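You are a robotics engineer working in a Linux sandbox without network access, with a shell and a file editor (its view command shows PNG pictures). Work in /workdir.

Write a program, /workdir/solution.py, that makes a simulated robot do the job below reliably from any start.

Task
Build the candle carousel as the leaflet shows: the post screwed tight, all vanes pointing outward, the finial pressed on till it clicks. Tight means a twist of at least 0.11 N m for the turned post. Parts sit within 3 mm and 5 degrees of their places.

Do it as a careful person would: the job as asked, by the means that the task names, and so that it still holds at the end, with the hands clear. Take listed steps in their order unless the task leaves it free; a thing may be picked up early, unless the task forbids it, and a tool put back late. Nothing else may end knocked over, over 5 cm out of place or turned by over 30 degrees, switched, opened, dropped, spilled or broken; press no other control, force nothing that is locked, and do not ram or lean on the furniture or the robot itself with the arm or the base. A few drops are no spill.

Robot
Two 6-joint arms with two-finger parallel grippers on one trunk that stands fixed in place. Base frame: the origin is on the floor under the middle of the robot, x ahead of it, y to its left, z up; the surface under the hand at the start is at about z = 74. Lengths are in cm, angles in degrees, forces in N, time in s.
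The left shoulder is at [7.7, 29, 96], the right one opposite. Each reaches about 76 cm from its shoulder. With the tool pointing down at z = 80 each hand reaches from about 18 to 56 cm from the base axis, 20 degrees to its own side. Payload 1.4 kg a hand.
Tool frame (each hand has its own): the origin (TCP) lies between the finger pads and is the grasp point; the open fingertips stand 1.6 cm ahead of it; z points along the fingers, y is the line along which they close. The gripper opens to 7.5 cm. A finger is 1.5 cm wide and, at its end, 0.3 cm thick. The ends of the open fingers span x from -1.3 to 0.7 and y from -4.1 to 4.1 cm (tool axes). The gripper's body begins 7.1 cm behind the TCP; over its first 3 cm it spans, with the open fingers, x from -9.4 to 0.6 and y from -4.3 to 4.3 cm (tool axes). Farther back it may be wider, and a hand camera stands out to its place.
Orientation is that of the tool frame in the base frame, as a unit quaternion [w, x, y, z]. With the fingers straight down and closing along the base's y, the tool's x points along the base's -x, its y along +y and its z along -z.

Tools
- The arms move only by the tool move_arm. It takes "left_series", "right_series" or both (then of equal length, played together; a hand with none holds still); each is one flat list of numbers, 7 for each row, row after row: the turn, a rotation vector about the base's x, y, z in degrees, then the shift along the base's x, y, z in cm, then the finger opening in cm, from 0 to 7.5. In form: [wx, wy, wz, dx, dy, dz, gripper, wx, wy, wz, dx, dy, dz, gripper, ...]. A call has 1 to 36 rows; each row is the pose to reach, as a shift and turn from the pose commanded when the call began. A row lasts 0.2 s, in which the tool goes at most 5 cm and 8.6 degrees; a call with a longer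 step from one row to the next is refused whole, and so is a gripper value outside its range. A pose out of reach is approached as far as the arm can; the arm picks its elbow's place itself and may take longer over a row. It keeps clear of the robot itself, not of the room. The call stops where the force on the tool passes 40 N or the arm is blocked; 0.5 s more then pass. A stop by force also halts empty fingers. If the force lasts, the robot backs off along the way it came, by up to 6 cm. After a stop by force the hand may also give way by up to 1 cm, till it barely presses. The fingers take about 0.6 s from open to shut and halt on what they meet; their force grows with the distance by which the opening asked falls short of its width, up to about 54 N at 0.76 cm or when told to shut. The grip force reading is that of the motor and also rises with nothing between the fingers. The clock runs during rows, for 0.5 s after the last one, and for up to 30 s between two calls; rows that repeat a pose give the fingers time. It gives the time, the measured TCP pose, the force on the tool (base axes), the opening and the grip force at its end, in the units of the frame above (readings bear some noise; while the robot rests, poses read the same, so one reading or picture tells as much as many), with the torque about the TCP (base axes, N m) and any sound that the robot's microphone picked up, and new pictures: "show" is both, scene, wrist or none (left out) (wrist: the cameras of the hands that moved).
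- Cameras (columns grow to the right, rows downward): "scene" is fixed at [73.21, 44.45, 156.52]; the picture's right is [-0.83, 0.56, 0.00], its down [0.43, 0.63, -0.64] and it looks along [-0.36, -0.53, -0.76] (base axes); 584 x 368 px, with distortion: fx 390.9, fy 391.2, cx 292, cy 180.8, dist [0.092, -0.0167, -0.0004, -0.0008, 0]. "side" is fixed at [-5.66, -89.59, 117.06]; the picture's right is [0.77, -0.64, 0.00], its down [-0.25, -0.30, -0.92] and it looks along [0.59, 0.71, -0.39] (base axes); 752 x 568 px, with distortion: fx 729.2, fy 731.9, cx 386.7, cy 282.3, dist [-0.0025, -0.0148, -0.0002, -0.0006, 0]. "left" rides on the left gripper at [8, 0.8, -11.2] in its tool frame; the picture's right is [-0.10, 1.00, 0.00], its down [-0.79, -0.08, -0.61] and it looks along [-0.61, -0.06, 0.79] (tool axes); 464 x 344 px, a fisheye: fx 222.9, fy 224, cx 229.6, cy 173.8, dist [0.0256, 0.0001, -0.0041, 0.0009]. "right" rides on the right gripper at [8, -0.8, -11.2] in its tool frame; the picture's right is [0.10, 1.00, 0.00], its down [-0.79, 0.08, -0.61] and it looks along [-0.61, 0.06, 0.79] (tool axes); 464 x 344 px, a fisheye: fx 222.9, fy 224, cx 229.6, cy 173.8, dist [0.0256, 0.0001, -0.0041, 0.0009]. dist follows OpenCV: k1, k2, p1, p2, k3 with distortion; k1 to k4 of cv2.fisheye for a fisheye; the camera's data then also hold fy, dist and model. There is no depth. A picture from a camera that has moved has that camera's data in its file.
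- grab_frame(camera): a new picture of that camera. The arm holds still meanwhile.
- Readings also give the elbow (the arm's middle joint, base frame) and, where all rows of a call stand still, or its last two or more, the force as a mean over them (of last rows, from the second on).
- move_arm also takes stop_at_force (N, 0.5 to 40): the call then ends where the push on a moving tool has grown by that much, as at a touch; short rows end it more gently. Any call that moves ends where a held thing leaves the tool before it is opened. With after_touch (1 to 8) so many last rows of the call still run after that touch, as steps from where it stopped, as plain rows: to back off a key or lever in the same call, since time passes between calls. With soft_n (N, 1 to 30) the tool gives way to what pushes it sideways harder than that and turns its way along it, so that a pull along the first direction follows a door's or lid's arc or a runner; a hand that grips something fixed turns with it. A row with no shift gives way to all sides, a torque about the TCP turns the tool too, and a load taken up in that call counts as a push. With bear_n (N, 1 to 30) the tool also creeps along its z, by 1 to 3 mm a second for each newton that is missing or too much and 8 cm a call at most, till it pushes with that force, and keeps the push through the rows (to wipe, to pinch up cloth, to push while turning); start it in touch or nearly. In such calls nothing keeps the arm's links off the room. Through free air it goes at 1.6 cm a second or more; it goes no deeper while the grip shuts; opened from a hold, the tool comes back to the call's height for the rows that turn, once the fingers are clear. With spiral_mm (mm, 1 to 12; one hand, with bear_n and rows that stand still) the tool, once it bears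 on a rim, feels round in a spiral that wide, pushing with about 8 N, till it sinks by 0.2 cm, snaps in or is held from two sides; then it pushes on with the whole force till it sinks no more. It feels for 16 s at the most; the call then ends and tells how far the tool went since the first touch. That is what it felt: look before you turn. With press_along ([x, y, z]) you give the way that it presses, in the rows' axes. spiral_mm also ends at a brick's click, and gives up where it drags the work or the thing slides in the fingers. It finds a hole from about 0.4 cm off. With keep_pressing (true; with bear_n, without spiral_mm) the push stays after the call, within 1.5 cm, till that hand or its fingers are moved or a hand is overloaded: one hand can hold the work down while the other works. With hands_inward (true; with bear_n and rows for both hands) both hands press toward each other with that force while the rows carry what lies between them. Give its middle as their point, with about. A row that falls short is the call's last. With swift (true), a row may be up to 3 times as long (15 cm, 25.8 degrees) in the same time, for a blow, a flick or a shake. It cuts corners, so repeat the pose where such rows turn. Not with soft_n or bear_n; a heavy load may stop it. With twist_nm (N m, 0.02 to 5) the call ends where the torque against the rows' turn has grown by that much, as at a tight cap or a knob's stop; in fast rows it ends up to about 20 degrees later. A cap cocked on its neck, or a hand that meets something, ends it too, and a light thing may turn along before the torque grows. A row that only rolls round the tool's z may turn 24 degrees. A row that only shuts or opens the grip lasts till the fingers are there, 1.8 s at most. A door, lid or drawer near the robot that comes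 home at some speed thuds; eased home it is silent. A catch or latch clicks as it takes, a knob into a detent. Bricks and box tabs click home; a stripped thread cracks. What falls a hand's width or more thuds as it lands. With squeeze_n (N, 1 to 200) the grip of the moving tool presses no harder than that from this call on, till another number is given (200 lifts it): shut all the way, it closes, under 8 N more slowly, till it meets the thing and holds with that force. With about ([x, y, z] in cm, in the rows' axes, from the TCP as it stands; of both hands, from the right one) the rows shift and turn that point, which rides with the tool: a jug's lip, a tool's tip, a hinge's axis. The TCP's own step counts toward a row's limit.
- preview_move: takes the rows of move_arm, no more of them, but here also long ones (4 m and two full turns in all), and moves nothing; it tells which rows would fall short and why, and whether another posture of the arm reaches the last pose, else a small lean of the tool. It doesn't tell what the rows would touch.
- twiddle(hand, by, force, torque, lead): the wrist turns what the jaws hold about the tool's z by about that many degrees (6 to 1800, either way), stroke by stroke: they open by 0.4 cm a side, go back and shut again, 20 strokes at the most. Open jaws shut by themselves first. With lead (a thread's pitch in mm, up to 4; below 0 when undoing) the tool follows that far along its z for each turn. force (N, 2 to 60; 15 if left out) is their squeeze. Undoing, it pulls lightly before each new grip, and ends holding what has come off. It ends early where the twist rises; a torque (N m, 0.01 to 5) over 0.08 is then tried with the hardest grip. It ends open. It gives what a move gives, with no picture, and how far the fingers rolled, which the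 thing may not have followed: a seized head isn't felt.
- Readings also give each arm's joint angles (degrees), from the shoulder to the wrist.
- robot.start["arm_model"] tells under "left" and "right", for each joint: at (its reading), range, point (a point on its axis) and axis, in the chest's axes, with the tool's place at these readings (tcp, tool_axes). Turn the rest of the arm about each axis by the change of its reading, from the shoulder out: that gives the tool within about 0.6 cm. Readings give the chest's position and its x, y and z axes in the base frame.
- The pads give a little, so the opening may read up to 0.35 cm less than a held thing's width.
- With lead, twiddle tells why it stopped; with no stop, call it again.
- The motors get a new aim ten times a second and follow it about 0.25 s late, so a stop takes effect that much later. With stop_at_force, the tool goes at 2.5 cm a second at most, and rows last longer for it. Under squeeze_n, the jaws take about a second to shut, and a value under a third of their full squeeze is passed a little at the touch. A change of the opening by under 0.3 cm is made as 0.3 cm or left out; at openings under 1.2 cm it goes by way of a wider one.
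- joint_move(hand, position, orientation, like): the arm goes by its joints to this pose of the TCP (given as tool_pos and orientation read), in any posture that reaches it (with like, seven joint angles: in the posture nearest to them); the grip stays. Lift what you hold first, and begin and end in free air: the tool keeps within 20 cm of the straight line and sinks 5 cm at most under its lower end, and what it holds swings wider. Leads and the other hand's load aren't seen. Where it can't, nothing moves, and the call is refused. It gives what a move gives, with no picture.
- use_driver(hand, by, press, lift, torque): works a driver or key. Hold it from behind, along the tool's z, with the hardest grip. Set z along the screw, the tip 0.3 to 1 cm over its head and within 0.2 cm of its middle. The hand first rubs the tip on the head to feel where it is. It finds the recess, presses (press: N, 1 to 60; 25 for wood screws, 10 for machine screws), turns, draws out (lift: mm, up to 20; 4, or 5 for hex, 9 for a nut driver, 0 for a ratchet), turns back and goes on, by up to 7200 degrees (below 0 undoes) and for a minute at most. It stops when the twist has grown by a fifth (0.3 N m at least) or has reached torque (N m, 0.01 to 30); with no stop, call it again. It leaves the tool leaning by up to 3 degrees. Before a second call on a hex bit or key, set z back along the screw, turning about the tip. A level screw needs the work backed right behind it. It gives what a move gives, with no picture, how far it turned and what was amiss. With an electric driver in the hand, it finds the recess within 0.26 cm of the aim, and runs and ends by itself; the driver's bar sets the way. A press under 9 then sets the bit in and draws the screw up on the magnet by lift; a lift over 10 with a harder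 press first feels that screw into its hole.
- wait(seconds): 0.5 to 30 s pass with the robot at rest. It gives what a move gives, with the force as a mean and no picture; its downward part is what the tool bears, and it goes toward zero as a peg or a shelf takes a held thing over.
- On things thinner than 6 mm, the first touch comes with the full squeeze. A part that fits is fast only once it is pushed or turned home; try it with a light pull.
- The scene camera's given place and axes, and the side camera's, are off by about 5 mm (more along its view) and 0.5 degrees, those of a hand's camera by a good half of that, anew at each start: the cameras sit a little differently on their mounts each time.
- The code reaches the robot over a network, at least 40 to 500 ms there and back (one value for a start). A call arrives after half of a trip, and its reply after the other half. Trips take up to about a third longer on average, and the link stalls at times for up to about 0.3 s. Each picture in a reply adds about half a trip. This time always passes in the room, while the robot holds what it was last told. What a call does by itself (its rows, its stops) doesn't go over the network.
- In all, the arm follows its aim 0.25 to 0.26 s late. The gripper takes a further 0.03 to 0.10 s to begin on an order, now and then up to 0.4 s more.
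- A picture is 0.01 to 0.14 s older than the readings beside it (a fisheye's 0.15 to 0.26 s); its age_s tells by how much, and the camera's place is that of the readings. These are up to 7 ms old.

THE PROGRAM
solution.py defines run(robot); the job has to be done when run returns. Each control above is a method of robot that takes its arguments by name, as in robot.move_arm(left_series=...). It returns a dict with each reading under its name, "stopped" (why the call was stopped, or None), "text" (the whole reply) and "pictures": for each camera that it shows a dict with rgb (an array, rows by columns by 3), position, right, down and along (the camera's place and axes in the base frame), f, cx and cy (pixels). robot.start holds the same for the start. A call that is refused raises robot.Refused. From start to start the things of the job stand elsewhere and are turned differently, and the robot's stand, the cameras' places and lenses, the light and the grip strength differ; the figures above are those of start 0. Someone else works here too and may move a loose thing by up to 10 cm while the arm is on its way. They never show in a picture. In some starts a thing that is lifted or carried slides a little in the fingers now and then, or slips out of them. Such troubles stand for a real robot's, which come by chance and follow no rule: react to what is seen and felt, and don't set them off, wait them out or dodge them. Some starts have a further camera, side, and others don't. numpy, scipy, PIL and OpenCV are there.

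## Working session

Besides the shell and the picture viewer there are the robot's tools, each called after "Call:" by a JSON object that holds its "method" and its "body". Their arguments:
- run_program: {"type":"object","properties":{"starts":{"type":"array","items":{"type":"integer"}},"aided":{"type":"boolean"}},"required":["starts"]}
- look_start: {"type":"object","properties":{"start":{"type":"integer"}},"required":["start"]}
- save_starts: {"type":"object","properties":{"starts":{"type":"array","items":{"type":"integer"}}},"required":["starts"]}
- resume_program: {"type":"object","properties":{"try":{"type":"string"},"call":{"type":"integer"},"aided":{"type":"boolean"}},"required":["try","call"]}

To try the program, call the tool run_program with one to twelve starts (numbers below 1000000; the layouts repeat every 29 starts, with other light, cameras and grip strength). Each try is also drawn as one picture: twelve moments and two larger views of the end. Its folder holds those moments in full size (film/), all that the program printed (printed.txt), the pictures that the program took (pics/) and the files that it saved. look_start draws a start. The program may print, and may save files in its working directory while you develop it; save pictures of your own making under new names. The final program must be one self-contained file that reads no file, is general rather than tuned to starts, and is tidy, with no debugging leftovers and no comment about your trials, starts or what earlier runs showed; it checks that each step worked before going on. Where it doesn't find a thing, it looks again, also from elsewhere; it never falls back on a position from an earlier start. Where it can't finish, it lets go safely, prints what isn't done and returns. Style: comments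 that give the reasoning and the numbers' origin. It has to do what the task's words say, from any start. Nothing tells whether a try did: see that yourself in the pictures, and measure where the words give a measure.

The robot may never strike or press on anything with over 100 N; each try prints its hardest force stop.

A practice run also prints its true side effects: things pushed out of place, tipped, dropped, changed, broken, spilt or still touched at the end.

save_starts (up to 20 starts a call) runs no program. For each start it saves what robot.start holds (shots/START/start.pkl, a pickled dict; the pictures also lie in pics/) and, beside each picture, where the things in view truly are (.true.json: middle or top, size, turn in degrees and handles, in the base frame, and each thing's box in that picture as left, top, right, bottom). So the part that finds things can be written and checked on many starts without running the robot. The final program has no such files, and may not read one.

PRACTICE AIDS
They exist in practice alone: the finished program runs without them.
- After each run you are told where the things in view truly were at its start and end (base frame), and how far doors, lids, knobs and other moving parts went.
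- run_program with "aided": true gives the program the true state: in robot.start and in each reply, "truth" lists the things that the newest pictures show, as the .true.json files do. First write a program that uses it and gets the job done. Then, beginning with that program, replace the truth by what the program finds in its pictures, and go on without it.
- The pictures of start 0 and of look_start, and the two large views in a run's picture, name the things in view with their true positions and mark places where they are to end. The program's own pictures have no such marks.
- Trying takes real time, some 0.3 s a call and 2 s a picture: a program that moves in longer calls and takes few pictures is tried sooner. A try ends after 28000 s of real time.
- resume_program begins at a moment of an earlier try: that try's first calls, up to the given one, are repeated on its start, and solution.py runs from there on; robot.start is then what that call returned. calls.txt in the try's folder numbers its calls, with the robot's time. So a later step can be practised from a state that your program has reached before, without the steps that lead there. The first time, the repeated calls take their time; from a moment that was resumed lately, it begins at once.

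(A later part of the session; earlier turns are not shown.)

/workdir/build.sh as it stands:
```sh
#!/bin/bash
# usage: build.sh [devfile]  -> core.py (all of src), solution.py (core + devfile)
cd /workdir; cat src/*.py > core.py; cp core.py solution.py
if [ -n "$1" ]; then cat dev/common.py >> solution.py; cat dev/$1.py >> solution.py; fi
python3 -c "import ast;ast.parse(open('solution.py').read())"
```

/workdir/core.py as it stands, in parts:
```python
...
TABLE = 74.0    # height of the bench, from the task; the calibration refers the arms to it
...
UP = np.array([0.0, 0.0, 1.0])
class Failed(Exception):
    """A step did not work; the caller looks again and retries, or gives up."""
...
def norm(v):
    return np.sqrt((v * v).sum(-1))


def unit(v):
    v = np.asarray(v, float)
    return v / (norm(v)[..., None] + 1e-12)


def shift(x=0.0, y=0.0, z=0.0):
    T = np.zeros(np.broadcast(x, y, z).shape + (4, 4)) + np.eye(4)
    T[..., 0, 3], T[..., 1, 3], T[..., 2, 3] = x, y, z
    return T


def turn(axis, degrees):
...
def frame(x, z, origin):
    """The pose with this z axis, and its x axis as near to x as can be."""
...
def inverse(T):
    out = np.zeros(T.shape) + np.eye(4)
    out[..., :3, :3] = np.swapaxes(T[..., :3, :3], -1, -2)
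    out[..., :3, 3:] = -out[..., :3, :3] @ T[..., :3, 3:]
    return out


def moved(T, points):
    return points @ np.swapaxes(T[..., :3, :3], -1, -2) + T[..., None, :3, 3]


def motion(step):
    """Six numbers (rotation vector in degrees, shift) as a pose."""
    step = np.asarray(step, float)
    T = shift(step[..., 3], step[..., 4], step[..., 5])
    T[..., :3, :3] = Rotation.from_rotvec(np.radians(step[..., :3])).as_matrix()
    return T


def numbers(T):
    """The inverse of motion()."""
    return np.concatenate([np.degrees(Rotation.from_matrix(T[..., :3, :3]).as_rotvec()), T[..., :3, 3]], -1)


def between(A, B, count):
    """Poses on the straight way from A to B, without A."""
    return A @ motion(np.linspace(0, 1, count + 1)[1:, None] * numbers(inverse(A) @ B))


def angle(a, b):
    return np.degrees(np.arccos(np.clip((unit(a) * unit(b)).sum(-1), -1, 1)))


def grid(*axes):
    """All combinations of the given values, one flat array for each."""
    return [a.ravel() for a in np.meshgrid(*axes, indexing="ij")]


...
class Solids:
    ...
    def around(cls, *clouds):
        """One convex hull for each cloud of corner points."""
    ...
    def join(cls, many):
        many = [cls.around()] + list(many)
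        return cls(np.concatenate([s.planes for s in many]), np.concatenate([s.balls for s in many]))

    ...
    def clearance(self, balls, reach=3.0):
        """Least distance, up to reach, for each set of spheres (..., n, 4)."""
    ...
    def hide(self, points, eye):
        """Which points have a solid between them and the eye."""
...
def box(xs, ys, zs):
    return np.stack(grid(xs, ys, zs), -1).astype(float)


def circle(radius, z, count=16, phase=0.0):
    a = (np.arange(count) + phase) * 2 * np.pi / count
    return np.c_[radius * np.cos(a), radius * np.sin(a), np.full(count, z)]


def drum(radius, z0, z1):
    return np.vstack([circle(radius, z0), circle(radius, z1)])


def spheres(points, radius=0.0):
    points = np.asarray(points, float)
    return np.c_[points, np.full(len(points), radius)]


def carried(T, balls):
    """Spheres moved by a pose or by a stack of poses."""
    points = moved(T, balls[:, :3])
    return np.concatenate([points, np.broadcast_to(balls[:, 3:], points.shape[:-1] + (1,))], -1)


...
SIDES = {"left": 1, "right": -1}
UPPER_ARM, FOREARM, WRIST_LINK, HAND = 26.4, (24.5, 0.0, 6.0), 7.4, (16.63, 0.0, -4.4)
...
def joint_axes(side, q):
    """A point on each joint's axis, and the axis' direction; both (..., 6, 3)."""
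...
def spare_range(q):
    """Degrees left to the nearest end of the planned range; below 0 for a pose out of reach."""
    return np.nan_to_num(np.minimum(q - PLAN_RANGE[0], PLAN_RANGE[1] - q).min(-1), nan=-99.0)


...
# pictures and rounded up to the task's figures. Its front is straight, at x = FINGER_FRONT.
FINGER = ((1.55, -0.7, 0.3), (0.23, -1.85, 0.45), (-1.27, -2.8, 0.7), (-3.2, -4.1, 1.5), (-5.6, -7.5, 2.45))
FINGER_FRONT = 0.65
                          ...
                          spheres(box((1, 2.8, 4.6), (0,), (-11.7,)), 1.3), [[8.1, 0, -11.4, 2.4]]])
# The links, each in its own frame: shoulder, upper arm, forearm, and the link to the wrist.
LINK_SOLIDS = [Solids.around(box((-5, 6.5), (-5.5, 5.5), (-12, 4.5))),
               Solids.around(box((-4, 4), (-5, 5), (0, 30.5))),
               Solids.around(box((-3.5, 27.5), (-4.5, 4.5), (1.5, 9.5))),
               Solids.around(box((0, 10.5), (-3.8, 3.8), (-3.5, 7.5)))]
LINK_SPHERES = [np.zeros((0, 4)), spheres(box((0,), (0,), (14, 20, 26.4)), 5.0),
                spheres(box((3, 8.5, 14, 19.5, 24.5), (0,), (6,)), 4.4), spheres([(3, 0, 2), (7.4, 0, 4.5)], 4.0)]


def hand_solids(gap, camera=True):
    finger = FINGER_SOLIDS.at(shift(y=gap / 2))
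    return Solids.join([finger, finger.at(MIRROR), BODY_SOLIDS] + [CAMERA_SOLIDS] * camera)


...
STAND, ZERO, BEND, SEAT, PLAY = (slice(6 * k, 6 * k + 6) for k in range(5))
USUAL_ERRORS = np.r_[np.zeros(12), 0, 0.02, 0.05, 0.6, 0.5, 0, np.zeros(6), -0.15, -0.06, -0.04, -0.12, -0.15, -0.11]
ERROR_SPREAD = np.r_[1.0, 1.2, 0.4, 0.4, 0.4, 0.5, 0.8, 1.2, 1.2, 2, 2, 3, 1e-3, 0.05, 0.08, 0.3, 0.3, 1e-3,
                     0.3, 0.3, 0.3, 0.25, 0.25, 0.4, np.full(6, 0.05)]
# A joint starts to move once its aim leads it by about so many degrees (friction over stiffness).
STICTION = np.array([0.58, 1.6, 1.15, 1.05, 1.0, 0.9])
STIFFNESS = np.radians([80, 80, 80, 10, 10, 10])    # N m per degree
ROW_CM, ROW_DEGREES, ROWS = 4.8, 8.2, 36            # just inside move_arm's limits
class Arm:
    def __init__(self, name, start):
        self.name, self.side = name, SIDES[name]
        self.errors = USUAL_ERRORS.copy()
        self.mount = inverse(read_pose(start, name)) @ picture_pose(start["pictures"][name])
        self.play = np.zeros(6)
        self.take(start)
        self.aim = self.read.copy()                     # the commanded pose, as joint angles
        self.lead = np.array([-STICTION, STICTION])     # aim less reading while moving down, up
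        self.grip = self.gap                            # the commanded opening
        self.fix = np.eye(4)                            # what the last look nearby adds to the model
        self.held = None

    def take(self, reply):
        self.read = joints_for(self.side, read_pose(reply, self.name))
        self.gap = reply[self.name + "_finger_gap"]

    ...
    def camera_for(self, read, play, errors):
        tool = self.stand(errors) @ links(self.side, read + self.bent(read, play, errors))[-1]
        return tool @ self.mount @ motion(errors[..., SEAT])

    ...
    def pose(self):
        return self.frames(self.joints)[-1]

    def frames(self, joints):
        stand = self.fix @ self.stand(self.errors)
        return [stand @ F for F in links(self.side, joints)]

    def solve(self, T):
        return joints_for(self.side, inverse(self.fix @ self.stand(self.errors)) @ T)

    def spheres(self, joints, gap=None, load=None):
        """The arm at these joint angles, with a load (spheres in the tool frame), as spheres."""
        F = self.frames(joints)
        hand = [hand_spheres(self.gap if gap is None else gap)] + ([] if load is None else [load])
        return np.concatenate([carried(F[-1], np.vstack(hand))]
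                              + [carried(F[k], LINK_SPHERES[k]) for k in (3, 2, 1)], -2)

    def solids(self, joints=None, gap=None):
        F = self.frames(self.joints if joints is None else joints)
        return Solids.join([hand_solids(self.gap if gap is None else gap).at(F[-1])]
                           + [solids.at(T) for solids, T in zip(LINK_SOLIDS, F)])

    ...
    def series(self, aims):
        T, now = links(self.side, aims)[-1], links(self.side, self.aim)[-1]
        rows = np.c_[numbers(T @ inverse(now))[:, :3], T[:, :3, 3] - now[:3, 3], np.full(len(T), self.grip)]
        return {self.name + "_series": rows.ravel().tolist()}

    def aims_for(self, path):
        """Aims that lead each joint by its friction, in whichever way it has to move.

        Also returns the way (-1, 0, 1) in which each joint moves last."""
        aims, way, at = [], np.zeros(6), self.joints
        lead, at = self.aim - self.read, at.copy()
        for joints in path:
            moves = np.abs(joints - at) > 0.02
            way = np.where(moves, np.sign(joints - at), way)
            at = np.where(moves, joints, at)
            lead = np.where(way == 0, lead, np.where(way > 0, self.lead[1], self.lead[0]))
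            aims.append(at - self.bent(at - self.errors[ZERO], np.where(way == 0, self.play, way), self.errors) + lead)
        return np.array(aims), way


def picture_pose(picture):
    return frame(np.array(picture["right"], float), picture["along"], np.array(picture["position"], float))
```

```bash
cd /workdir; python3 - <<'E'
import re
s=open('src/20_kinematics.py').read()
s=s.replace("(-3.2, -4.1, 1.5), (-5.6, -7.5, 2.45))","(-3.2, -4.6, 1.5), (-5.6, -9.0, 2.5))")
s=s.replace("""# The links, each in its own frame: shoulder, upper arm, forearm, and the link to the wrist.
LINK_SOLIDS = [Solids.around(box((-5, 6.5), (-5.5, 5.5), (-12, 4.5))),
               Solids.around(box((-4, 4), (-5, 5), (0, 30.5))),
               Solids.around(box((-3.5, 27.5), (-4.5, 4.5), (1.5, 9.5))),
               Solids.around(box((0, 10.5), (-3.8, 3.8), (-3.5, 7.5)))]
LINK_SPHERES = [np.zeros((0, 4)), spheres(box((0,), (0,), (14, 20, 26.4)), 5.0),
                spheres(box((3, 8.5, 14, 19.5, 24.5), (0,), (6,)), 4.4), spheres([(3, 0, 2), (7.4, 0, 4.5)], 4.0)]
""","""# Upper arm, forearm and the link to the wrist, each in its own frame.
LINK_SOLIDS = {1: Solids.around(box((-4, 4), (-5, 5), (0, 30.5))),
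               2: Solids.around(box((-3.5, 27.5), (-4.5, 4.5), (1.5, 9.5))),
               3: Solids.around(box((0, 10.5), (-3.8, 3.8), (-3.5, 7.5)))}
LINK_SPHERES = {1: spheres(box((0,), (0,), (20, 26.4)), 5.0),
                2: spheres(box((3, 8.5, 14, 19.5, 24.5), (0,), (6,)), 4.4),
                3: spheres([(3, 0, 2), (7.4, 0, 4.5)], 4.0)}
# The robot's slab, its mast and the two shoulders.
TRUNK = Solids.around(box((-15, 17.5), (-43, 43), (70, 86)), drum(4, 86, 170) + [-2, 0, 0],
                      drum(7, 86, 101) + [6, 30, 0], drum(7, 86, 101) + [6, -30, 0])
""")
open('src/20_kinematics.py','w').write(s)
s=open('src/30_arm.py').read()
s=s.replace("[solids.at(T) for solids, T in zip(LINK_SOLIDS, F)])","[solids.at(F[k]) for k, solids in LINK_SOLIDS.items()])")
s=s.replace("def solids(self, joints=None, gap=None):","def solids(self, joints=None, gap=None, camera=True):").replace("hand_solids(self.gap if gap is None else gap).at","hand_solids(self.gap if gap is None else gap, camera).at")
s=s.replace("for k in (3, 2, 1)], -2)","for k in LINK_SPHERES], -2)")
s=s.replace("STICTION = np.array([0.58, 1.6, 1.15, 1.05, 1.0, 0.9])","FRICTION = np.array([0.48, 1.6, 1.05, 1.0, 0.9, 0.7])").replace("np.array([-STICTION, STICTION])","np.array([-FRICTION, FRICTION])")
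s=s.replace("# A joint starts to move once its aim leads it by about so many degrees","# A moving joint trails its aim by about so many degrees")
open('src/30_arm.py','w').write(s)
E
cat > src/40_shapes.py <<'E'


# ---------------------------------------------------------------------------------------------
# The parts' shapes. Their sizes were measured by fitting these models to many calibrated pictures.
# ---------------------------------------------------------------------------------------------

SMOOTH, CREASE, RIM = range(3)      # a smooth edge shows only as an outline; a rim is a hole's


class Shape:
    """Edges to look for in pictures, convex solids, and points on the skin."""

    def __init__(self, spacing=0.3):
        self.spacing, self.edges, self.clouds = spacing, [], []

    def edge(self, points, along, face, other_face, sharp):
        self.edges.append(np.hstack(np.broadcast_arrays(points, along, face, other_face)
                                    + (np.full((len(points), 1), sharp),)))

    def ring(self, centre, radius, face, other_face, sharp):
        """A circle round z; its two faces' normals are given as (outward, upward)."""
        out = circle(1, 0, max(12, int(2 * np.pi * radius / self.spacing)), 0.5)
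        self.edge(centre + radius * out, np.cross(UP, out), face[0] * out + face[1] * UP,
                  other_face[0] * out + other_face[1] * UP, sharp)
        return self

    def turned(self, *profile):
        """A body of revolution from its (radius, z) profile, bottom to top."""
        profile = np.array(profile, float)
        rise = np.diff(profile, axis=0)
        face = unit(np.c_[rise[:, 1], -rise[:, 0]])
        for k in range(1, len(rise)):
            self.ring(profile[k, 1] * UP, profile[k, 0], face[k - 1], face[k], int(face[k - 1] @ face[k] < 0.7))
        for k in np.flatnonzero(rise[:, 1] > 0.01):
            count = max(1, int(norm(rise[k]) / self.spacing))
            for part in (np.arange(count) + 0.5) / count:
                self.edge(circle(*(profile[k] + part * rise[k]), 32), circle(*unit(rise[k]), 32),
                          circle(*face[k], 32, -0.5), circle(*face[k], 32, 0.5), SMOOTH)
            self.clouds.append(np.vstack([circle(*profile[k]), circle(*profile[k + 1])]))
        return self

    def prism(self, corners, z0, z1, T=np.eye(4)):
        """A convex outline, counter-clockwise, raised from z0 to z1 and then moved by T."""
        corners = np.c_[corners, np.zeros(len(corners))] @ T[:3, :3].T + T[:3, 3]
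        up, sides = T[:3, 2], np.roll(corners, -1, 0) - corners
        faces, thick = unit(np.cross(sides, up)), z1 - z0 > 0.5
        for k, side in enumerate(sides):
            count = max(2, int(norm(side) / self.spacing))
            line = corners[k] + (np.arange(count)[:, None] + 0.5) / count * side
            self.edge(line + z0 * up, unit(side), faces[k], -up, int(thick))
            self.edge(line + z1 * up, unit(side), faces[k], up, int(thick))
            if thick:
                heights = z0 + (np.arange(4)[:, None] + 0.5) / 4 * (z1 - z0)
                self.edge(corners[k] + heights * up, up, faces[k - 1], faces[k], CREASE)
        self.clouds.append(np.vstack([corners + z0 * up, corners + z1 * up]))
        return self

    def block(self, half_x, half_y, z0, z1, T=np.eye(4)):
        return self.prism([(-half_x, -half_y), (half_x, -half_y), (half_x, half_y), (-half_x, half_y)], z0, z1, T)

    def round_holes(self, poses, radius):
        for T in poses:
            self.ring(T[:3, 3], radius, (0, 1), (-1, 0), RIM)
        return self

    def square_holes(self, poses, half):
        for T in (poses[:, None] @ turn(Z, [0, 90, 180, 270])).reshape(-1, 4, 4):
            self.edge(moved(T, box((half,), (-half / 2, 0, half / 2), (0,))), T[:3, 1], UP, -T[:3, 0], RIM)
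        return self

    def done(self):
        edges = np.vstack(self.edges)
        self.points, self.along, self.face, self.other_face = np.split(edges[:, :12], 4, axis=1)
        self.sharp = edges[:, 12].astype(int)
        self.solids = Solids.around(*self.clouds)
        _, one_per_cell = np.unique(np.round(self.points / 0.6), axis=0, return_index=True)
        self.skin = spheres(self.points[one_per_cell])
        self.middle = (self.points.min(0) + self.points.max(0)) / 2
        self.size = norm(self.points - self.middle).max()
        return self


BASE_TOP, STUD_TOP, HUB_TOP, HUB_BOSS, POST_TIP, PEG = 1.7, 3.0, 1.8, 3.9, 16.76, 1.43
BASE_HOLES = turn(Z, 45 + 90 * np.arange(4)) @ shift(7.2, 0, BASE_TOP)
HUB_HOLES = turn(Z, 60 * np.arange(6)) @ shift(3.1, 0, HUB_TOP)
# A vane's origin is the top of its peg, its x runs along the blade, which is pitched about x.
BLADE = shift(z=0.83) @ turn(X, 31.5)
BLADE_OUTLINE = [(0.69, -0.52), (6.58, -2.07), (7.77, -1.48), (8.27, 0), (7.77, 1.48), (6.58, 2.07), (0.69, 0.52)]
# The bench's origin is the middle of its front edge. Three racks are screwed to it.
BENCH_DEPTH, BENCH_HALF_WIDTH = 66.9, 64.8
RACKS = ((shift(10.8, -28.8), 1.8, 15.0, 2.1), (shift(10.8, 28.8), 2.0, 13.5, 1.5), (shift(19.8, 28.8), 1.8, 13.5, 2.1))
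VANE_RACK_HOLES = shift(10.8, -28.8 + 5.2 * (np.arange(6) - 2.5), 2.1)
SOCKET_RACK_HOLES = shift(10.8, 28.8 + 7.2 * (np.arange(4) - 1.5), 1.5)
TAPER_RACK_SEATS = shift(19.8, 28.8 + 7.2 * (np.arange(4) - 1.5), 0.6)
# What must only be kept clear of: the leaflet on its stand, and the wall behind the bench.
FURNITURE = Solids.around([(42, -1.5, 0), (36.8, -43.7, 0), (58.2, -3, 28), (52.8, -45.6, 28), (62.5, -4, 0), (57, -46, 0)],
                          box((BENCH_DEPTH, 90), (-80, 80), (0, 90)))


def bench_shape():
    shape = Shape(0.7)
    for T, half_x, half_y, height in RACKS:
        shape.block(half_x, half_y, 0, height, T)
    front = box((0,), np.linspace(-60, 60, 100), (0,))
    shape.edge(front, np.eye(3)[Y], UP, unit([0.01, 0, -1]), SMOOTH)
    return shape.square_holes(VANE_RACK_HOLES, 0.54).round_holes(SOCKET_RACK_HOLES, 1.02).done()


SHAPES = {
    "bench": bench_shape(),
    "base": Shape(0.5).turned((0, 0), (9.5, 0), (9.5, BASE_TOP), (0, BASE_TOP))
                      .turned((0.23, BASE_TOP), (0.23, STUD_TOP), (0, STUD_TOP)).round_holes(BASE_HOLES, 0.92).done(),
    "hub": Shape().turned((0, 0), (4.2, 0), (4.2, HUB_TOP), (1.19, HUB_TOP), (1.19, HUB_BOSS), (0.38, HUB_BOSS),
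                          (0.38, 4.75), (0, 4.75)).square_holes(HUB_HOLES, 0.54).done(),
    "post": Shape().turned((0, 0), (2.09, 0), (2.09, 1.42), (0.88, 3.01), (1.31, 4.93), (1.32, 11.15), (0.99, 12.33),
                           (1.07, 13.4), (0.23, 14.17), (0.22, POST_TIP), (0, POST_TIP)).done(),
    "vane": Shape().block(0.69, 0.59, 0, 1.72).block(0.47, 0.47, -PEG, 0).prism(BLADE_OUTLINE, -0.1, 0.1, BLADE).done(),
    "socket": Shape().turned((0, 0), (0.85, 0), (0.85, 1.1), (1.8, 1.1), (1.89, 1.33), (0.88, 1.33), (0.88, 3.25),
                             (0, 3.25)).done(),
    "taper": Shape().turned((0, 0), (0.68, 0), (0.68, 5.45), (0.4, 6.2), (0, 6.2)).done(),
    "finial": Shape().turned((0, 0), (1.03, 0), (1.18, 1.97), (0.62, 3.6), (0.15, 4.2), (0, 4.2)).done(),
}
COUNTS = {"base": 1, "hub": 1, "post": 1, "vane": 6, "taper": 4, "socket": 4, "finial": 1}


class Thing:
    def __init__(self, kind, pose):
        self.kind, self.shape, self.pose = kind, SHAPES[kind], pose
        self.in_hand = None     # its pose in the tool frame while a hand holds it
        self.fitted = False     # whether it sits in its place in the carousel

    @property
    def middle(self):
        return moved(self.pose, self.shape.middle[None])[0]

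    @property
    def tilt(self):
        return angle(self.pose[:3, 2], UP)

    def solids(self):
        return self.shape.solids.at(self.pose)
E
cat > src/50_vision.py <<'E'


# ---------------------------------------------------------------------------------------------
# Seeing: the shapes' edges are laid over the hand cameras' pictures and shifted till they fit.
# ---------------------------------------------------------------------------------------------

# How far a camera may be from where the calibrated arm puts it, in degrees and cm.
CAMERA_DOUBT = np.array([0.15, 0.15, 0.15, 0.08, 0.08, 0.08])
# How far a thing may be from where it is thought to be: tilts, turn, shifts in x, y, z.
STANDING, LYING = np.array([0.3, 0.3, 8, 0.5, 0.5, 0.02]), np.array([6, 6, 8, 0.5, 0.5, 0.3])
# In a grip the pads settle one shift and two turns (tool axes); the rest can slide.
GRIPPED = np.array([0.7, 5, 0.7, 0.25, 0.03, 0.25])


class View:
    """One picture of a hand camera, with the state of the robot when it was taken."""

    def __init__(self, picture, arm, other_arm):
        self.image = cv2.GaussianBlur(np.ascontiguousarray(picture["rgb"][..., :3]), (0, 0), 0.6)
        self.focal = np.array([picture["f"], picture.get("fy", picture["f"])])
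        self.centre, self.dist = np.array([picture["cx"], picture["cy"]]), np.array(picture["dist"], float)
        self.arm, self.read, self.play, self.gap = arm, arm.read.copy(), arm.play.copy(), arm.gap
        self.slip = np.zeros(6)
        self.place()
        robot = Solids.join([arm.solids(camera=False), other_arm.solids(), TRUNK])
        self.robot = robot.at(inverse(arm.pose @ arm.camera))

    def place(self):
        self.model = self.arm.camera_for(self.read, self.play, self.arm.errors)
        self.pose = self.model @ motion(self.slip)

    def project(self, P):
        """Pixels for points in the camera's frame (OpenCV's fisheye model)."""
        r = np.hypot(P[..., 0], P[..., 1]) + 1e-9
        t = np.arctan2(r, P[..., 2])
        t2, k = np.minimum(t * t, 2.5), self.dist
        bend = t * (1 + t2 * (k[0] + t2 * (k[1] + t2 * (k[2] + t2 * k[3]))))
        return P[..., :2] * (bend / r)[..., None] * self.focal + self.centre

    def framed(self, P, uv):
        """Whether points lie in the picture and in the lens' sharp circle, 66 degrees round."""
        size = np.array(self.image.shape[1::-1])
        return ((uv > 4) & (uv < size - 5)).all(-1) & (P[..., 2] > 0.4 * norm(P))

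    def sample(self, uv):
        """Colours at pixels (rows, columns, 2)."""
        uv = uv.astype(np.float32)
        return cv2.remap(self.image, uv[..., 0], uv[..., 1], cv2.INTER_LINEAR,
                         borderMode=cv2.BORDER_REPLICATE).astype(np.float32)

    def colours(self, points):
        """The colours at points of the room, and whether each is in the picture, clear of the robot."""
        P = moved(inverse(self.pose), points)
        uv = self.project(P)
        seen = self.framed(P, uv)
        seen[seen] = ~self.robot.hide(P[seen], np.zeros(3))
        pixel = np.where(seen[:, None], uv + 0.5, 0).astype(int)
        return self.image[pixel[:, 1], pixel[:, 0]].astype(np.float32), seen

    def outline(self, thing, scene):
        """The thing's visible edges: their points (camera frame), pixels, outward normals, and
        which of them lie on its outline."""
        shape, A = thing.shape, inverse(self.pose) @ thing.pose
        sight = unit(inverse(A)[:3, 3] - shape.points)
        a, b = (sight * shape.face).sum(1), (sight * shape.other_face).sum(1)
        outer = (a * b < 0) & (shape.sharp != RIM)
        k = np.flatnonzero(outer | ((shape.sharp == CREASE) & (a > 0.1) & (b > 0.1)) | ((shape.sharp == RIM) & (a > 0.3)))
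        P = moved(A, shape.points[k] + 0.04 * sight[k])
        uv = self.project(P)
        keep = self.framed(P, uv)
        keep[keep] = ~self.robot.hide(P[keep], np.zeros(3))
        keep[keep] = ~scene.hide(moved(self.pose, P[keep]), self.pose[:3, 3])
        k, P, uv = k[keep], P[keep], uv[keep]
        along = unit(self.project(P + 0.02 * shape.along[k] @ A[:3, :3].T) - uv)
        normal = np.c_[along[:, 1], -along[:, 0]]
        outward = self.project(P + 0.02 * unit(shape.face[k] + shape.other_face[k]) @ A[:3, :3].T) - uv
        return P, uv, normal * np.where((normal * outward).sum(1) < 0, -1, 1)[:, None], outer[k]

    def edges(self, uv, normal, outer, reach):
        """How far along each normal the picture's edge lies, and how clear it is (0 to 1).

        Beyond 3 pixels the nearest edge is often a wrong one, so the outline is first shifted as a
        whole to where it meets most."""
        steps = np.arange(-reach - 2, reach + 3)
        line = uv[:, None] + normal[:, None] * steps[:, None]
        aside = 0.8 * np.c_[normal[:, 1], -normal[:, 0]][:, None]
        a, b = self.sample(line + aside), self.sample(line - aside)
        colour = (a + b) / 2
        step = norm(colour[:, 2:] - colour[:, :-2])
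        clear = np.maximum(step - norm(a - b)[:, 1:-1] - 3, 0)[:, 1:-1]
        clear = clear / (clear + 10) * ~(outer[:, None] & is_mat(colour[:, :-4]) & is_mat(colour[:, 1:-3]))
        steps, rows, expected = steps[2:-2], np.arange(len(uv)), np.zeros(len(uv))
        if reach > 3:
            moves = np.stack(grid(steps, steps), -1)
            moves = moves[norm(moves) <= reach]
            met = clear[rows, np.rint(moves @ normal.T).astype(int) + reach].mean(1)
            expected = normal @ moves[np.argmax(met * (1 - 0.25 * (norm(moves) / reach) ** 2))]
        peak = (step[:, 1:-1] >= step[:, :-2]) & (step[:, 1:-1] >= step[:, 2:])
        score = clear * peak * np.exp(-0.5 * ((steps - expected[:, None]) / min(2.0, reach / 2)) ** 2)
        k = score.argmax(1)
        before, at, after = step[rows, k], step[rows, k + 1], step[rows, k + 2]
        offset = steps[k] + np.clip(0.5 * (before - after) / np.minimum(before - 2 * at + after, -1e-6), -0.5, 0.5)
        agrees = 1 / (1 + ((offset - expected) / min(2.0, reach / 2.5)) ** 2) ** 2
        return offset, (clear * peak)[rows, k], agrees

    def slopes(self, P, normal):
        """Pixels along the normals for each cm that the points move (camera frame)."""
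        uv = self.project(P)
        return np.stack([((self.project(P + 1e-3 * e) - uv) * normal).sum(1) * 1e3 for e in np.eye(3)], 1)


def is_mat(rgb):
    """The bench's mat is blue and all the parts are warm; this holds in shade and under a colour cast."""
    return rgb[..., 2] - rgb[..., 0] > 0.06 * (rgb[..., 2] + rgb[..., 0] + 15)


def twist_slopes(F, points, slopes):
    """How the edges move for a small motion() in the frame F."""
    local = slopes @ F[:3, :3]
    return np.c_[np.radians(np.cross(moved(inverse(F), points), local)), local]


def support(views, thing, scene):
    """The share of a thing's visible edges that the pictures bear out, and how many there are."""
    found = total = 0
    for view in views:
        _, uv, normal, outer = view.outline(thing, scene)
        if len(uv):
            offset, clear, _ = view.edges(uv, normal, outer, 2)
            weight = np.where(outer, 1.0, 0.4)      # a crease shows only in a favourable light
            found += (weight * np.minimum(clear * 2.5, 1) * np.exp(-0.5 * (offset / 0.9) ** 2)).sum()
            total += weight.sum()
    return found / max(total, 1e-9), total


def adjust(views, doubts, things, reaches, landmarks=(), beliefs=None, camera_doubt=CAMERA_DOUBT):
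    """Fit the poses of the things in doubts, and the cameras' own, to the pictures' edges.

    doubts gives each such thing's six spreads; landmarks count as known; things may hide others.
    With beliefs, {arm: (mean, information)}, the arms' errors are fitted too. Each of the reaches
    is one round's search range in pixels."""
    free, arms = list(doubts), list(beliefs or ())
    first = 6 * (len(views) + len(free))
    holder = {view.arm.held: k for k, view in enumerate(views) if view.arm.held is not None}
    start = {t: t.in_hand if t in holder else t.pose for t in free}
    pivot = {t: np.eye(4) if t in holder else shift(*t.middle) for t in free}
    state = np.zeros((len(free), 6))

    def place():
        for view in views:
            view.place()
        for t, x in zip(free, state):
            setattr(t, "in_hand" if t in holder else "pose", pivot[t] @ motion(x) @ inverse(pivot[t]) @ start[t])
        for t, k in holder.items():
            t.pose = views[k].pose @ inverse(views[k].arm.camera) @ t.in_hand

    place()
    for reach in reaches:
        H = np.zeros((first + 30 * len(arms),) * 2)
        g = np.zeros(len(H))
        scene = Solids.join(t.solids() for t in things)
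        for k, view in enumerate(views):
            own = 6 * k + np.arange(6)
            if view.arm in arms:
                nudged = view.arm.camera_for(view.read, view.play, view.arm.errors + 1e-3 * np.eye(30))
                chain = numbers(inverse(view.model) @ nudged).T * 1e3
            for t in free + list(landmarks):
                if angle(t.middle - view.pose[:3, 3], view.pose[:3, 2]) > 75 and t.shape.size < 6:
                    continue
                P, uv, normal, outer = view.outline(t, scene)
                if len(P) < 6:
                    continue
                offset, clear, agrees = view.edges(uv, normal, outer, reach)
                # Half a pixel of noise; neighbours along an edge err alike, so many count as 80.
                weight = clear * agrees * min(1, 80 / len(P)) / 0.5 ** 2
                points, slopes = moved(view.pose, P), view.slopes(P, normal) @ view.pose[:3, :3].T
                blocks = [(own, -twist_slopes(view.pose, points, slopes))]
                if view.arm in arms:
                    blocks.append((first + 30 * arms.index(view.arm) + np.arange(30), blocks[0][1] @ chain))
                if t in holder:
                    blocks.append((6 * holder[t] + np.arange(6), twist_slopes(views[holder[t]].pose, points, slopes)))
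                if t in doubts:
                    F = t.pose @ inverse(t.in_hand) if t in holder else shift(*t.middle)
                    blocks.append((6 * (len(views) + free.index(t)) + np.arange(6), twist_slopes(F, points, slopes)))
                index, J = np.concatenate([b[0] for b in blocks]), np.hstack([b[1] for b in blocks])
                np.add.at(H, np.ix_(index, index), J.T @ (J * weight[:, None]))
                np.add.at(g, index, J.T @ (weight * offset))
        now = np.concatenate([view.slip for view in views] + list(state))
        firm = np.concatenate([camera_doubt] * len(views) + [doubts[t] for t in free]) ** -2.0
        firm /= 1 + (now ** 2 * firm) / 16      # a belief that proves far off is given up by degrees
        H[np.arange(first), np.arange(first)] += firm
        g[:first] -= firm * now
        for k, arm in enumerate(arms):
            part = slice(first + 30 * k, first + 30 * k + 30)
            H[part, part] += beliefs[arm][1]
            g[part] -= beliefs[arm][1] @ (arm.errors - beliefs[arm][0])
        step = np.linalg.solve(H, g)
        for k, view in enumerate(views):
            view.slip = view.slip + step[6 * k:6 * k + 6]
        state += step[6 * len(views):first].reshape(-1, 6)
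        for k, arm in enumerate(arms):
            arm.errors = arm.errors + step[first + 30 * k:first + 30 * k + 30]
        place()


def seat_from_fingers(views):
    """How the camera sits on its hand, from the outline of the dark fingers in its pictures.

    Returns a belief about the arm's errors, as a mean and an information matrix."""
    outer = [(0.63, 0.17, 1.51), (0.63, 0.67, -1.27), (0.63, 2.13, -4.8)]
    inner = [(-0.69, 0, 1.51), (-1.84, 0, 0.23), (-4.03, 0, -3.2)]
    lines = [(*pair, 10, (0, 1, 0)) for pair in zip(outer, outer[1:])] + [((0.56, 0.05, 1.51), (0.56, 0.2, 1.51), 3, UP)]
    lines += [(*pair, 9, (-1, 0, 0)) for pair in zip(inner, inner[1:])]
    model = np.array([(np.add(a, part * np.subtract(b, a)), unit(np.subtract(b, a)), out)
                      for a, b, count, out in lines for part in (np.arange(count) + 0.5) / count])
    seat, prior = np.zeros(6), np.diag(ERROR_SPREAD[SEAT] ** -2.0)
    for reach in (18, 18, 18, 18, 8, 8, 8, 4, 4, 4):
        H, g = prior.copy(), -prior @ seat
        for view in views:
            edge = model + np.array([[0, view.gap / 2, 0], [0, 0, 0], [0, 0, 0]])
            edge = np.vstack([edge, edge * [1, -1, 1]])
            A = inverse(view.arm.mount @ motion(seat))
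            P = moved(A, edge[:, 0])
            uv = view.project(P)
            along, out = (view.project(P + 0.02 * edge[:, k] @ A[:3, :3].T) - uv for k in (1, 2))
            normal = unit(np.c_[along[:, 1], -along[:, 0]])
            normal *= np.sign((normal * out).sum(1))[:, None]
            steps, rows = np.arange(-reach, reach + 1), np.arange(len(P))
            colour = view.sample(uv[:, None] + normal[:, None] * np.arange(-reach - 4, reach + 5)[:, None])
            light, tinted = colour.max(2), np.ptp(colour, axis=2) > 14
            rise = light[:, 2:] - light[:, :-2]
            fits = (rise[:, 3:-3] >= np.maximum(rise[:, 2:-4], rise[:, 4:-2])) & ~tinted[:, :-8] & tinted[:, 8:]
            score = (fits & (light[:, :-8] < 100)) * np.clip(rise[:, 3:-3], 0, 40) * np.exp(-(steps / reach) ** 2 * 1.5)
            k = score.argmax(1)
            before, at, after = rise[rows, k + 2], rise[rows, k + 3], rise[rows, k + 4]
            offset = steps[k] + np.clip(0.5 * (before - after) / np.minimum(before - 2 * at + after, -1e-6), -0.5, 0.5)
            weight = (score.max(1) > 0) * np.clip((at - 8) / 15, 0, 1) / (1 + (offset * 3 / reach) ** 2) ** 2
            weight /= 0.3 ** 2 * len(views)
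            J = -twist_slopes(np.eye(4), P, view.slopes(P, normal))
            H += J.T @ (J * weight[:, None])
            g += J.T @ (weight * offset)
        seat += np.linalg.solve(H, g)
    mean, information = USUAL_ERRORS.copy(), np.diag(ERROR_SPREAD ** -2.0)
    mean[SEAT], information[SEAT, SEAT] = seat, H
    return mean, information
E
cat > src/60_cell.py <<'E'


# ---------------------------------------------------------------------------------------------
# The work cell: moving the arms among the things, and taking pictures of them.
# ---------------------------------------------------------------------------------------------

SWEEP = np.array([0.75, 0.7, 0.6, 0.42, 0.3, 0.2])  # cm that the hand sweeps for each joint's degree
REST = np.array([-8.0, -5, 95, 72, 90, 0])          # joints with the hand raised, out to its own side
BERTH = 1.6                                         # cm kept from everything on the way


class Cell:
    def __init__(self, robot):
        self.robot = robot
        self.arms = [Arm(name, robot.start) for name in SIDES]
        self.bench, self.parts = None, []
        self.clutter = Solids.around()      # what was seen but is none of the parts
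        self.random = np.random.default_rng(0)
        self.lens = View(robot.start["pictures"]["left"], *self.arms)

    def other(self, arm):
        return self.arms[arm is self.arms[0]]

    def things(self):
        return [self.bench] + self.parts

    def obstacles(self, arm=None, but=()):
        """All that the arm could touch, the other arm included, less the things named."""
        solids = [TRUNK, self.clutter] + [t.solids() for t in self.parts if t not in but and not (arm and arm.held is t)]
        if self.bench is None:      # till the bench is found, keep high and near
            solids.append(Solids.around(box((15, 100), (-90, 90), (70, 85)), box((56, 100), (-90, 90), (70, 104))))
        else:
            solids += [FURNITURE.at(self.bench.pose)] + [self.bench.solids()] * (self.bench not in but)
        return Solids.join(solids + ([self.other(arm).solids()] if arm else []))

    @staticmethod
    def load(arm):
        return None if arm.held is None else carried(arm.held.in_hand, arm.held.shape.skin)

    @staticmethod
    def room(arm, joints, scene, gap=None, load=None):
        """How far the arm, at each of these joint angles, stays from the scene, the bench top and itself."""
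        balls = arm.spheres(joints, gap, load)
        F = arm.frames(joints)
        hand = moved(F[-1], np.array([(8, 0, -11.2), (0, 0, 0), (-4.4, 0, -7)]))
        upper, fore = moved(inverse(F[1]), hand), moved(inverse(F[2]), hand)
        to_upper = norm(upper - np.clip(upper, 0, [0, 0, UPPER_ARM])).min(-1) - 10
        to_fore = norm(fore - np.clip(fore, [0, 0, FOREARM[2]], FOREARM)).min(-1) - 7
        return np.min([scene.clearance(balls), (balls[..., 2] - balls[..., 3]).min(-1) - TABLE, to_upper, to_fore], 0)

    # ----- moving -----

    def note(self, reply):
        for arm in self.arms:
            arm.take(reply)
            if arm.held is not None:
                arm.held.pose = arm.pose @ arm.held.in_hand
        return reply

    def send(self, arm, aims, **options):
        """Play these aims. A stop by force, by a block or by a slip leaves the aim where the arm is."""
        aims = arm.rows(aims)
        for at in range(0, len(aims), ROWS):
            reply = self.note(self.robot.move_arm(**arm.series(aims[at:at + ROWS]), **options))
            arm.aim = aims[at:at + ROWS][-1]
            if reply["stopped"]:
                arm.aim, arm.astray = arm.read.copy(), True
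                raise Failed(f"the {arm.name} arm was stopped: {reply['stopped']}")
        return reply

    def follow(self, arm, path, learn=True, **options):
        """Go through these true joint angles, one for each row."""
        before = arm.joints
        aims, way, run = arm.aims_for(path)
        reply = self.send(arm, np.vstack([aims, aims[-1]]), **options)
        # The gears' play is taken up in the way that a joint last truly moved.
        arm.play = np.where(run > 0.8, way, np.clip(arm.play + (arm.joints - before) / 0.12, -1, 1))
        miss = path[-1] - arm.joints
        if learn:       # friction and sag change with the posture, so the leads are kept up to date
            miss = np.clip(miss, -0.6, 0.6) * (run > 0.8)
            arm.lead += miss * np.where(np.array([[-1], [1]]) == way, 0.4, 0.15)
        self.note(reply)
        return reply

    def glide(self, arm, T, step=0.5, **options):
        """Take the tool straight to the pose T."""
        way = numbers(inverse(arm.pose) @ T)
        path = arm.solve(between(arm.pose, T, max(2, int(np.ceil(max(norm(way[3:]), norm(way[:3]) / 5) / step)))))
        if spare_range(path).min() < -5:
            raise Failed(f"the {arm.name} arm can't reach that far")
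        return self.follow(arm, path, **options)

    def trim(self, arm, T, point=np.zeros(3), within=(0.6, 0.6, 1.0, 0.06, 0.06, 0.1), tries=4):
        """Bring a point of the tool to where it is at the tool pose T, within the given turns and
        shifts (base axes). A joint that moves lands about 0.14 degrees off, so each try uses those
        few joints that promise the least error."""
        for attempt in range(tries + 1):
            now = moved(arm.pose, point[None])[0]
            error = np.r_[numbers(T @ inverse(arm.pose))[:3], moved(T, point[None])[0] - now] / within
            if np.abs(error).max() < 1 or attempt == tries:
                return np.abs(error).max()
            points, axes = joint_axes(arm.side, arm.joints)
            J = np.c_[axes, np.radians(np.cross(axes, now - points))].T / np.array(within)[:, None]
            choices = []
            for used in np.stack(grid(*[(False, True)] * 6), -1)[1:]:
                step = np.zeros(6)
                step[used] = np.linalg.lstsq(J[:, used], error, rcond=None)[0]
                stuck = np.maximum(0.25 - np.abs(step), 0)      # a short step may not break away at all
                choices.append((norm(error - J @ step) ** 2 + (used * (0.14 ** 2 + stuck ** 2) * (J * J).sum(0)).sum(), step))
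            step = min(choices, key=lambda choice: choice[0])[1]
            self.follow(arm, arm.joints + np.outer([0.1, 0.55, 1], step), learn=False)

    def route(self, arm, goal, scene):
        """Joint angles, row by row, on a free way to the goal; None if there is none."""
        start, load = arm.joints, self.load(arm)
        ends = np.array([start, goal])
        end_room = self.room(arm, ends, scene, load=load) - 0.1

        def leg(a, b):
            q = a + np.linspace(0, 1, int(np.abs(b - a) @ SWEEP / 1.5) + 2)[:, None] * (b - a)
            room = self.room(arm, q, scene, load=load)
            need = np.minimum((end_room + 0.12 * np.abs(q[:, None] - ends) @ SWEEP).min(1), BERTH)
            return (q, room) if (room >= need).all() else None

        T = arm.frames(ends)[-1]
        vias = [arm.solve(shift(z=z) @ T @ shift(z=-back)) for z, back in ((4, 0), (9, 0), (15, 0), (0, 5), (6, 7))]
        vias += [ends - [0, lift, 0, 0, 0, 0] for lift in (10, 22, 35)]
        nodes, legs = ends, {}
        for extra in (np.zeros((0, 6)), np.vstack(vias + [REST]), 60, 150):
            if np.isscalar(extra):
                extra = np.vstack(vias)[self.random.integers(2 * len(vias), size=extra)] + self.random.normal(0, 16, (extra, 6))
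            extra = extra[spare_range(extra) > 0]
            if len(extra):
                nodes = np.vstack([nodes, extra[self.room(arm, extra, scene, load=load) > BERTH]])
            cost = cdist(nodes * SWEEP, nodes * SWEEP) + 3
            for _ in range(40):
                for pair in (pair for pair, found in legs.items() if found is None):
                    cost[pair] = 0
                came_from, chain = dijkstra(cost, indices=0, return_predecessors=True)[1], [1]
                while chain[0] > 0:
                    chain.insert(0, came_from[chain[0]])
                if chain[0] < 0:
                    break
                for pair in zip(chain, chain[1:]):
                    if pair not in legs:
                        legs[pair] = leg(*nodes[list(pair)])
                    if legs[pair] is None:
                        break
                else:
                    return self.paced(*(np.concatenate([legs[p][k] for p in zip(chain, chain[1:])]) for k in (0, 1)), load)
        return None

    @staticmethod
    def paced(q, room, load):
        """Rows along a way: the lagging joints cut corners, so they are short where room is scarce."""
        gone = np.r_[0, np.cumsum(np.abs(np.diff(q, axis=0)) @ SWEEP + 1e-9)]
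        stride = np.minimum(0.8 + 2.0 * np.maximum(ndimage.minimum_filter1d(room, 7), 0), 7 if load is None else 5)
        stride = np.minimum(stride, np.minimum(2 + gone, 0.8 + 0.6 * (gone[-1] - gone)))
        rows = np.r_[0, np.cumsum(np.diff(gone) / stride[1:])]
        at = np.linspace(0, rows[-1], int(rows[-1]) + 2)[1:]
        return np.stack([np.interp(at, rows, angles) for angles in q.T], -1)

    def travel(self, arm, goal, but=()):
        """Go to these joint angles by a free way. Tells whether there was one."""
        path = self.route(arm, goal, self.obstacles(arm, but))
        if path is None:
            return False
        self.follow(arm, path)
        if np.abs(arm.joints - goal) @ SWEEP > 6:
            arm.astray = True
            raise Failed(f"the {arm.name} arm fell short of its goal")
        return True

    def rest(self, arm):
        if np.abs(arm.joints - REST) @ SWEEP > 5 and not self.travel(arm, REST):
            raise Failed(f"the {arm.name} arm has no free way back")

    # ----- looking -----

    def snap(self, arm):
        picture = self.robot.grab_frame(camera=arm.name)["pictures"][arm.name]
        return View(picture, arm, self.other(arm))

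    def in_sight(self, cameras, points):
        """For camera poses and points: whether each lies in the part of the picture that the hand
        leaves free, and what the look tells of its place, as an information matrix."""
        P = moved(inverse(cameras), points)
        uv = self.lens.project(P)
        across, down = np.moveaxis((uv - self.lens.centre) / self.lens.focal, -1, 0)
        free = self.lens.framed(P, uv) & ((down < -0.15) | (np.abs(across) > 0.62 + 0.7 * down))
        ray = points - cameras[:, None, :3, 3]
        tells = (np.eye(3) - unit(ray)[..., None] * unit(ray)[..., None, :]) / (norm(ray)[..., None, None] / 20) ** 2
        return free, tells * free[..., None, None]

    def viewpoint(self, arm, points, known, distance, unhidden=None):
        """Move the arm's camera to where it adds most to what is known of the points.

        known holds an information matrix for each point and is brought up to date. With unhidden,
        solids, a point counts only where these leave it in sight."""
        count, draw = 4000, self.random.uniform
        targets = points[self.random.integers(len(points), size=count)]
        away = turn(Z, draw(0, 360, count)) @ turn(Y, draw(5, 78, count))
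        cameras = (shift(*targets.T) @ away @ shift(z=draw(*distance, count)) @ turn(X, 180) @ turn(Z, draw(0, 360, count))
                   @ turn(X, -draw(12, 32, count)) @ turn(Y, draw(-22, 22, count)))
        joints = arm.solve(cameras @ inverse(arm.camera))
        good = np.flatnonzero(spare_range(joints) > 0)[:400]
        scene = self.obstacles(arm)
        good = good[self.room(arm, joints[good], scene, load=self.load(arm)) > 2.5] if len(good) else good
        if not len(good):
            return False
        tells = self.in_sight(cameras[good], points)[1]
        if unhidden is not None:
            tells *= np.array([~unhidden.hide(points, eye) for eye in cameras[good, :3, 3]])[..., None, None]
        floor = known + 0.02 * np.eye(3)
        gain = (np.linalg.slogdet(floor + tells)[1] - np.linalg.slogdet(floor)[1]).sum(1)
        worth = gain * (1 - 0.0012 * np.abs(joints[good] - arm.joints) @ SWEEP)
        for k in np.argsort(-worth)[:5]:
            if gain[k] > 0 and self.travel(arm, joints[good[k]]):
                known += tells[k]
                return True
        return False
E
python3 - <<'E'
s=open('/workdir/src/30_arm.py').read()
a=s.index("    def aims_for(self, path):"); b=s.index("def picture_pose")
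s=s[:a]+'''    def aims_for(self, path):
        """Aims that lead each joint by its friction, in whichever way it has to move.

        Also returns the way (-1, 0, 1) in which each joint moves last, and how far it runs so."""
        aims, way, run = [], np.zeros(6), np.zeros(6)
        at, idle = self.joints, self.aim - self.read
        for joints in path:
            step = np.where(np.abs(joints - at) > 0.02, joints - at, 0)
            run = np.where(step * way < 0, 0, run) + np.abs(step)
            way, at = np.where(step != 0, np.sign(step), way), at + step
            lead = np.where(way > 0, self.lead[1], self.lead[0])
            # A joint that stuck at its last try needs that lead and more to break away.
            lead = np.where((way * (idle - lead) > 0) & (way * (idle - lead) < 0.6) & (run < 0.5), idle, lead)
            bent = self.bent(at - self.errors[ZERO], np.where(way == 0, self.play, way), self.errors)
            aims.append(np.where(way == 0, self.aim, at - bent + lead))
        return np.array(aims), way, run


'''+s[b:]
s=s.replace("        self.held = None\n","        self.held = None\n        self.astray = False                             # whether the commanded pose is in doubt\n")
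open('/workdir/src/30_arm.py','w').write(s)
E
cat > src/70_survey.py <<'E'


# ---------------------------------------------------------------------------------------------
# The survey: find the bench, calibrate the arms on it, then find the parts.
# ---------------------------------------------------------------------------------------------

def find_bench(views):
    """The bench's pose to a cm or two, from its racks against the mat, in uncalibrated pictures."""
    xs, ys = np.arange(5, 80, 0.5), np.arange(-80, 80, 0.5)
    px, py = np.meshgrid(np.arange(-3, 26, 0.5), np.arange(-48, 48, 0.5), indexing="ij")
    outside = np.min([np.maximum(np.abs(px - T[0, 3]) - half_x, np.abs(py - T[1, 3]) - half_y)
                      for T, half_x, half_y, _ in RACKS], 0)
    wood, mat = (outside < 0) | (px < -1), ((outside > 1) & (outside < 4)) | ((px > 1.5) & (px < 4))
    pattern = (wood / wood.sum() - mat / mat.sum()).astype(np.float32)
    total = 0
    for view in views:
        rgb, seen = view.colours(box(xs, ys, (TABLE + 1,)))
        plan = (seen * np.where(is_mat(rgb), -1, 1)).reshape(len(xs), len(ys)).astype(np.float32)
        total = total + cv2.dilate(cv2.matchTemplate(plan, pattern, cv2.TM_CCORR), np.ones((5, 5)))
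    i, j = np.unravel_index(np.argmax(cv2.GaussianBlur(total, (0, 0), 2)), total.shape)
    return shift(xs[i] - px[0, 0], ys[j] - py[0, 0], TABLE)


def swing_onto(view, bench):
    """Turn an uncalibrated camera, by up to 8 degrees each way, till the racks' outline has mat outside it."""
    P, uv, normal, outer = view.outline(bench, bench.solids())
    if outer.sum() < 20:
        return
    P, normal = P[outer], normal[outer]
    # The bench's front edge is the one outline that has its mat on the inside.
    sign = np.where(moved(inverse(bench.pose) @ view.pose, P)[:, 0] < 1, -1, 1)
    across = 4 * unit(view.slopes(P, normal)) * (sign * norm(P) / view.focal[0])[:, None]
    mat = cv2.GaussianBlur(is_mat(view.image.astype(np.float32)).astype(np.float32), (0, 0), 2)
    turns = np.stack(grid(np.arange(-7, 7.1), np.arange(-7, 7.1), np.arange(-8, 8.1, 2), 0, 0, 0), -1)
    sides = []
    for side in (P + across, P - across):
        uv = view.project(moved(motion(-turns), side[::2])).astype(np.float32)
        sides.append(cv2.remap(mat, uv[..., 0], uv[..., 1], cv2.INTER_NEAREST, borderMode=cv2.BORDER_REPLICATE))
    view.slip = turns[np.argmax((sides[0] - sides[1]).mean(1) - 0.001 * (turns ** 2).sum(1))]
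    view.place()


class Survey(Cell):
    def calibrate(self, reaches, camera_doubt=CAMERA_DOUBT):
        doubts = {self.bench: np.array([1e-3, 1e-3, 2, 3, 3, 1e-3])}
        doubts.update({t: STANDING if t.tilt < 1 else LYING for t in self.parts})
        adjust(self.views, doubts, self.things(), reaches, beliefs=self.beliefs, camera_doubt=camera_doubt)

    def sweep(self, points, known, count, distance):
        for _ in range(count):
            for arm in self.arms:
                if self.viewpoint(arm, points, known, distance):
                    self.views.append(self.snap(arm))

    def lock_on(self):
        """Find the bench and calibrate both arms on its racks."""
        for arm in self.arms:
            self.rest(arm)
        self.views = [View(self.robot.start["pictures"][arm.name], Arm(arm.name, self.robot.start), self.other(arm))
                      for arm in self.arms][:0]
        points = box(np.arange(30, 56, 6), np.arange(-54, 55, 6), (TABLE,))
        known = np.zeros((len(points), 3, 3))
        for _ in range(3):
            self.bench = None
            self.sweep(points, known, 4, (24, 32))
            self.beliefs = {arm: seat_from_fingers([v for v in self.views if v.arm is arm]) for arm in self.arms}
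            for view in self.views:
                view.arm.errors, view.slip = self.beliefs[view.arm][0].copy(), np.zeros(6)
                view.place()
            self.bench = Thing("bench", find_bench(self.views))
            for view in self.views:
                swing_onto(view, self.bench)
            for turn_doubt, reach in ((3, 8), (1.5, 6), (0.8, 5), (0.4, 4)):
                self.calibrate([reach] * 2, CAMERA_DOUBT * turn_doubt / CAMERA_DOUBT[0])
            for view in self.views:     # one that locked on wrongly starts afresh from the common fit
                view.slip = np.zeros(6)
            self.calibrate([8, 5, 3, 2])
            shares = [support([v for v in self.views if v.arm is arm], self.bench, self.bench.solids())[0] for arm in self.arms]
            if min(shares) > 0.45:
                return shares
        raise Failed("the bench with its racks was not found")

    def bench_points(self, spacing, z=1.0):
        """Points over the bench that an arm can reach."""
        points = moved(self.bench.pose, box(np.arange(0, 58, spacing), np.arange(-63, 64, spacing), (z,)))
        near = cdist(points[:, :2], [(6, 30), (6, -30)]).min(1) < 76
        return points[near & (FURNITURE.at(self.bench.pose).clearance(spheres(points)[:, None]) > 0)]

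    def survey(self):
        shares = self.lock_on()
        points = self.bench_points(6)
        known = self.in_sight(np.array([view.pose for view in self.views]), points)[1].sum(0)
        self.sweep(points, known, 7, (20, 30))
        self.calibrate([8, 5, 3, 2])
        return shares
E
cat > dev/common.py <<'E'


import pickle, time, sys, os
np.set_printoptions(precision=2, suppress=True, linewidth=170)
class Tap:
    def __init__(s, robot): s.r, s.start, s.n, s.Refused, s.log, s.truth = robot, robot.start, 0, robot.Refused, [], robot.start.get('truth')
    def __getattr__(s, k):
        f = getattr(s.r, k)
        def g(**kw):
            r = f(**kw); s.n += 1; s.truth = r.get('truth') or s.truth
            s.log.append((s.n, k, {a: b for a, b in kw.items() if 'series' not in a}, {a: b for a, b in r.items() if a not in ('pictures', 'truth')}))
            return r
        return g
class Pk(pickle.Pickler):
    def persistent_id(s, o):
        if isinstance(o, Tap): return 'robot'
        if isinstance(o, Shape): return 'S' + [k for k, v in SHAPES.items() if v is o][0]
        if isinstance(o, type) and o.__name__ in ('Arm', 'View', 'Thing', 'Solids', 'Survey', 'Job', 'Hands', 'Cell', 'Grasps') : return 'C' + o.__name__
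class Un(pickle.Unpickler):
    robot = None
    def persistent_load(s, k): return s.robot if k == 'robot' else SHAPES[k[1:]] if k[0] == 'S' else globals()[k[1:]]
def dump(o, fn):
    with open(fn, 'wb') as f: Pk(f).dump(o)
def undump(fn, robot=None):
    u = Un(open(fn, 'rb')); u.robot = robot; return u.load()
def overlay(view, things, z=2, col=(0, 255, 0)):
    im = cv2.resize(view.image, None, fx=z, fy=z, interpolation=cv2.INTER_CUBIC); im = (255 * (im / 255.) ** .8).astype(np.uint8)
    scene = Solids.join(t.solids() for t in things)
    for t in things:
        for p in view.outline(t, scene)[1]: cv2.circle(im, (int((p[0] + .5) * z * 16 - 8), int((p[1] + .5) * z * 16 - 8)), 14, col, -1, cv2.LINE_AA, 4)
    return im
def sheet(ims, cols, fn='/workdir/v/a.png'):
    ims = list(ims)
    while len(ims) % cols: ims.append(ims[0] * 0)
    cv2.imwrite(fn, np.vstack([np.hstack(ims[j:j + cols]) for j in range(0, len(ims), cols)])[..., ::-1])
E
cat > dev/survey.py <<'E'
def run(robot):
    robot=Tap(robot); c=Survey(robot); t0=time.time()
    try:
        print(c.survey(), c.bench.pose[:2,3], len(c.views), [round(support([v],c.bench,c.bench.solids())[0],2) for v in c.views if 0])
    except Failed as e: print('FAILED',e,[a.joints for a in c.arms])
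    print('t',round(time.time()-t0),round(time.process_time()),robot.n)
    c.calls=robot.n; dump(c,'survey.pkl')
E
cat >> build.sh <<'E'
cat core.py dev/common.py > lab.py
E
./build.sh survey; python3 -c "
import lab,time
for k,s in lab.SHAPES.items(): print(k,len(s.points),len(s.skin),len(s.solids.balls))"
```

```text
bench 800 720 3
base 458 321 2
hub 766 271 3
post 1952 438 8
vane 206 86 3
socket 466 72 3
taper 680 89 2
finial 485 101 3
```

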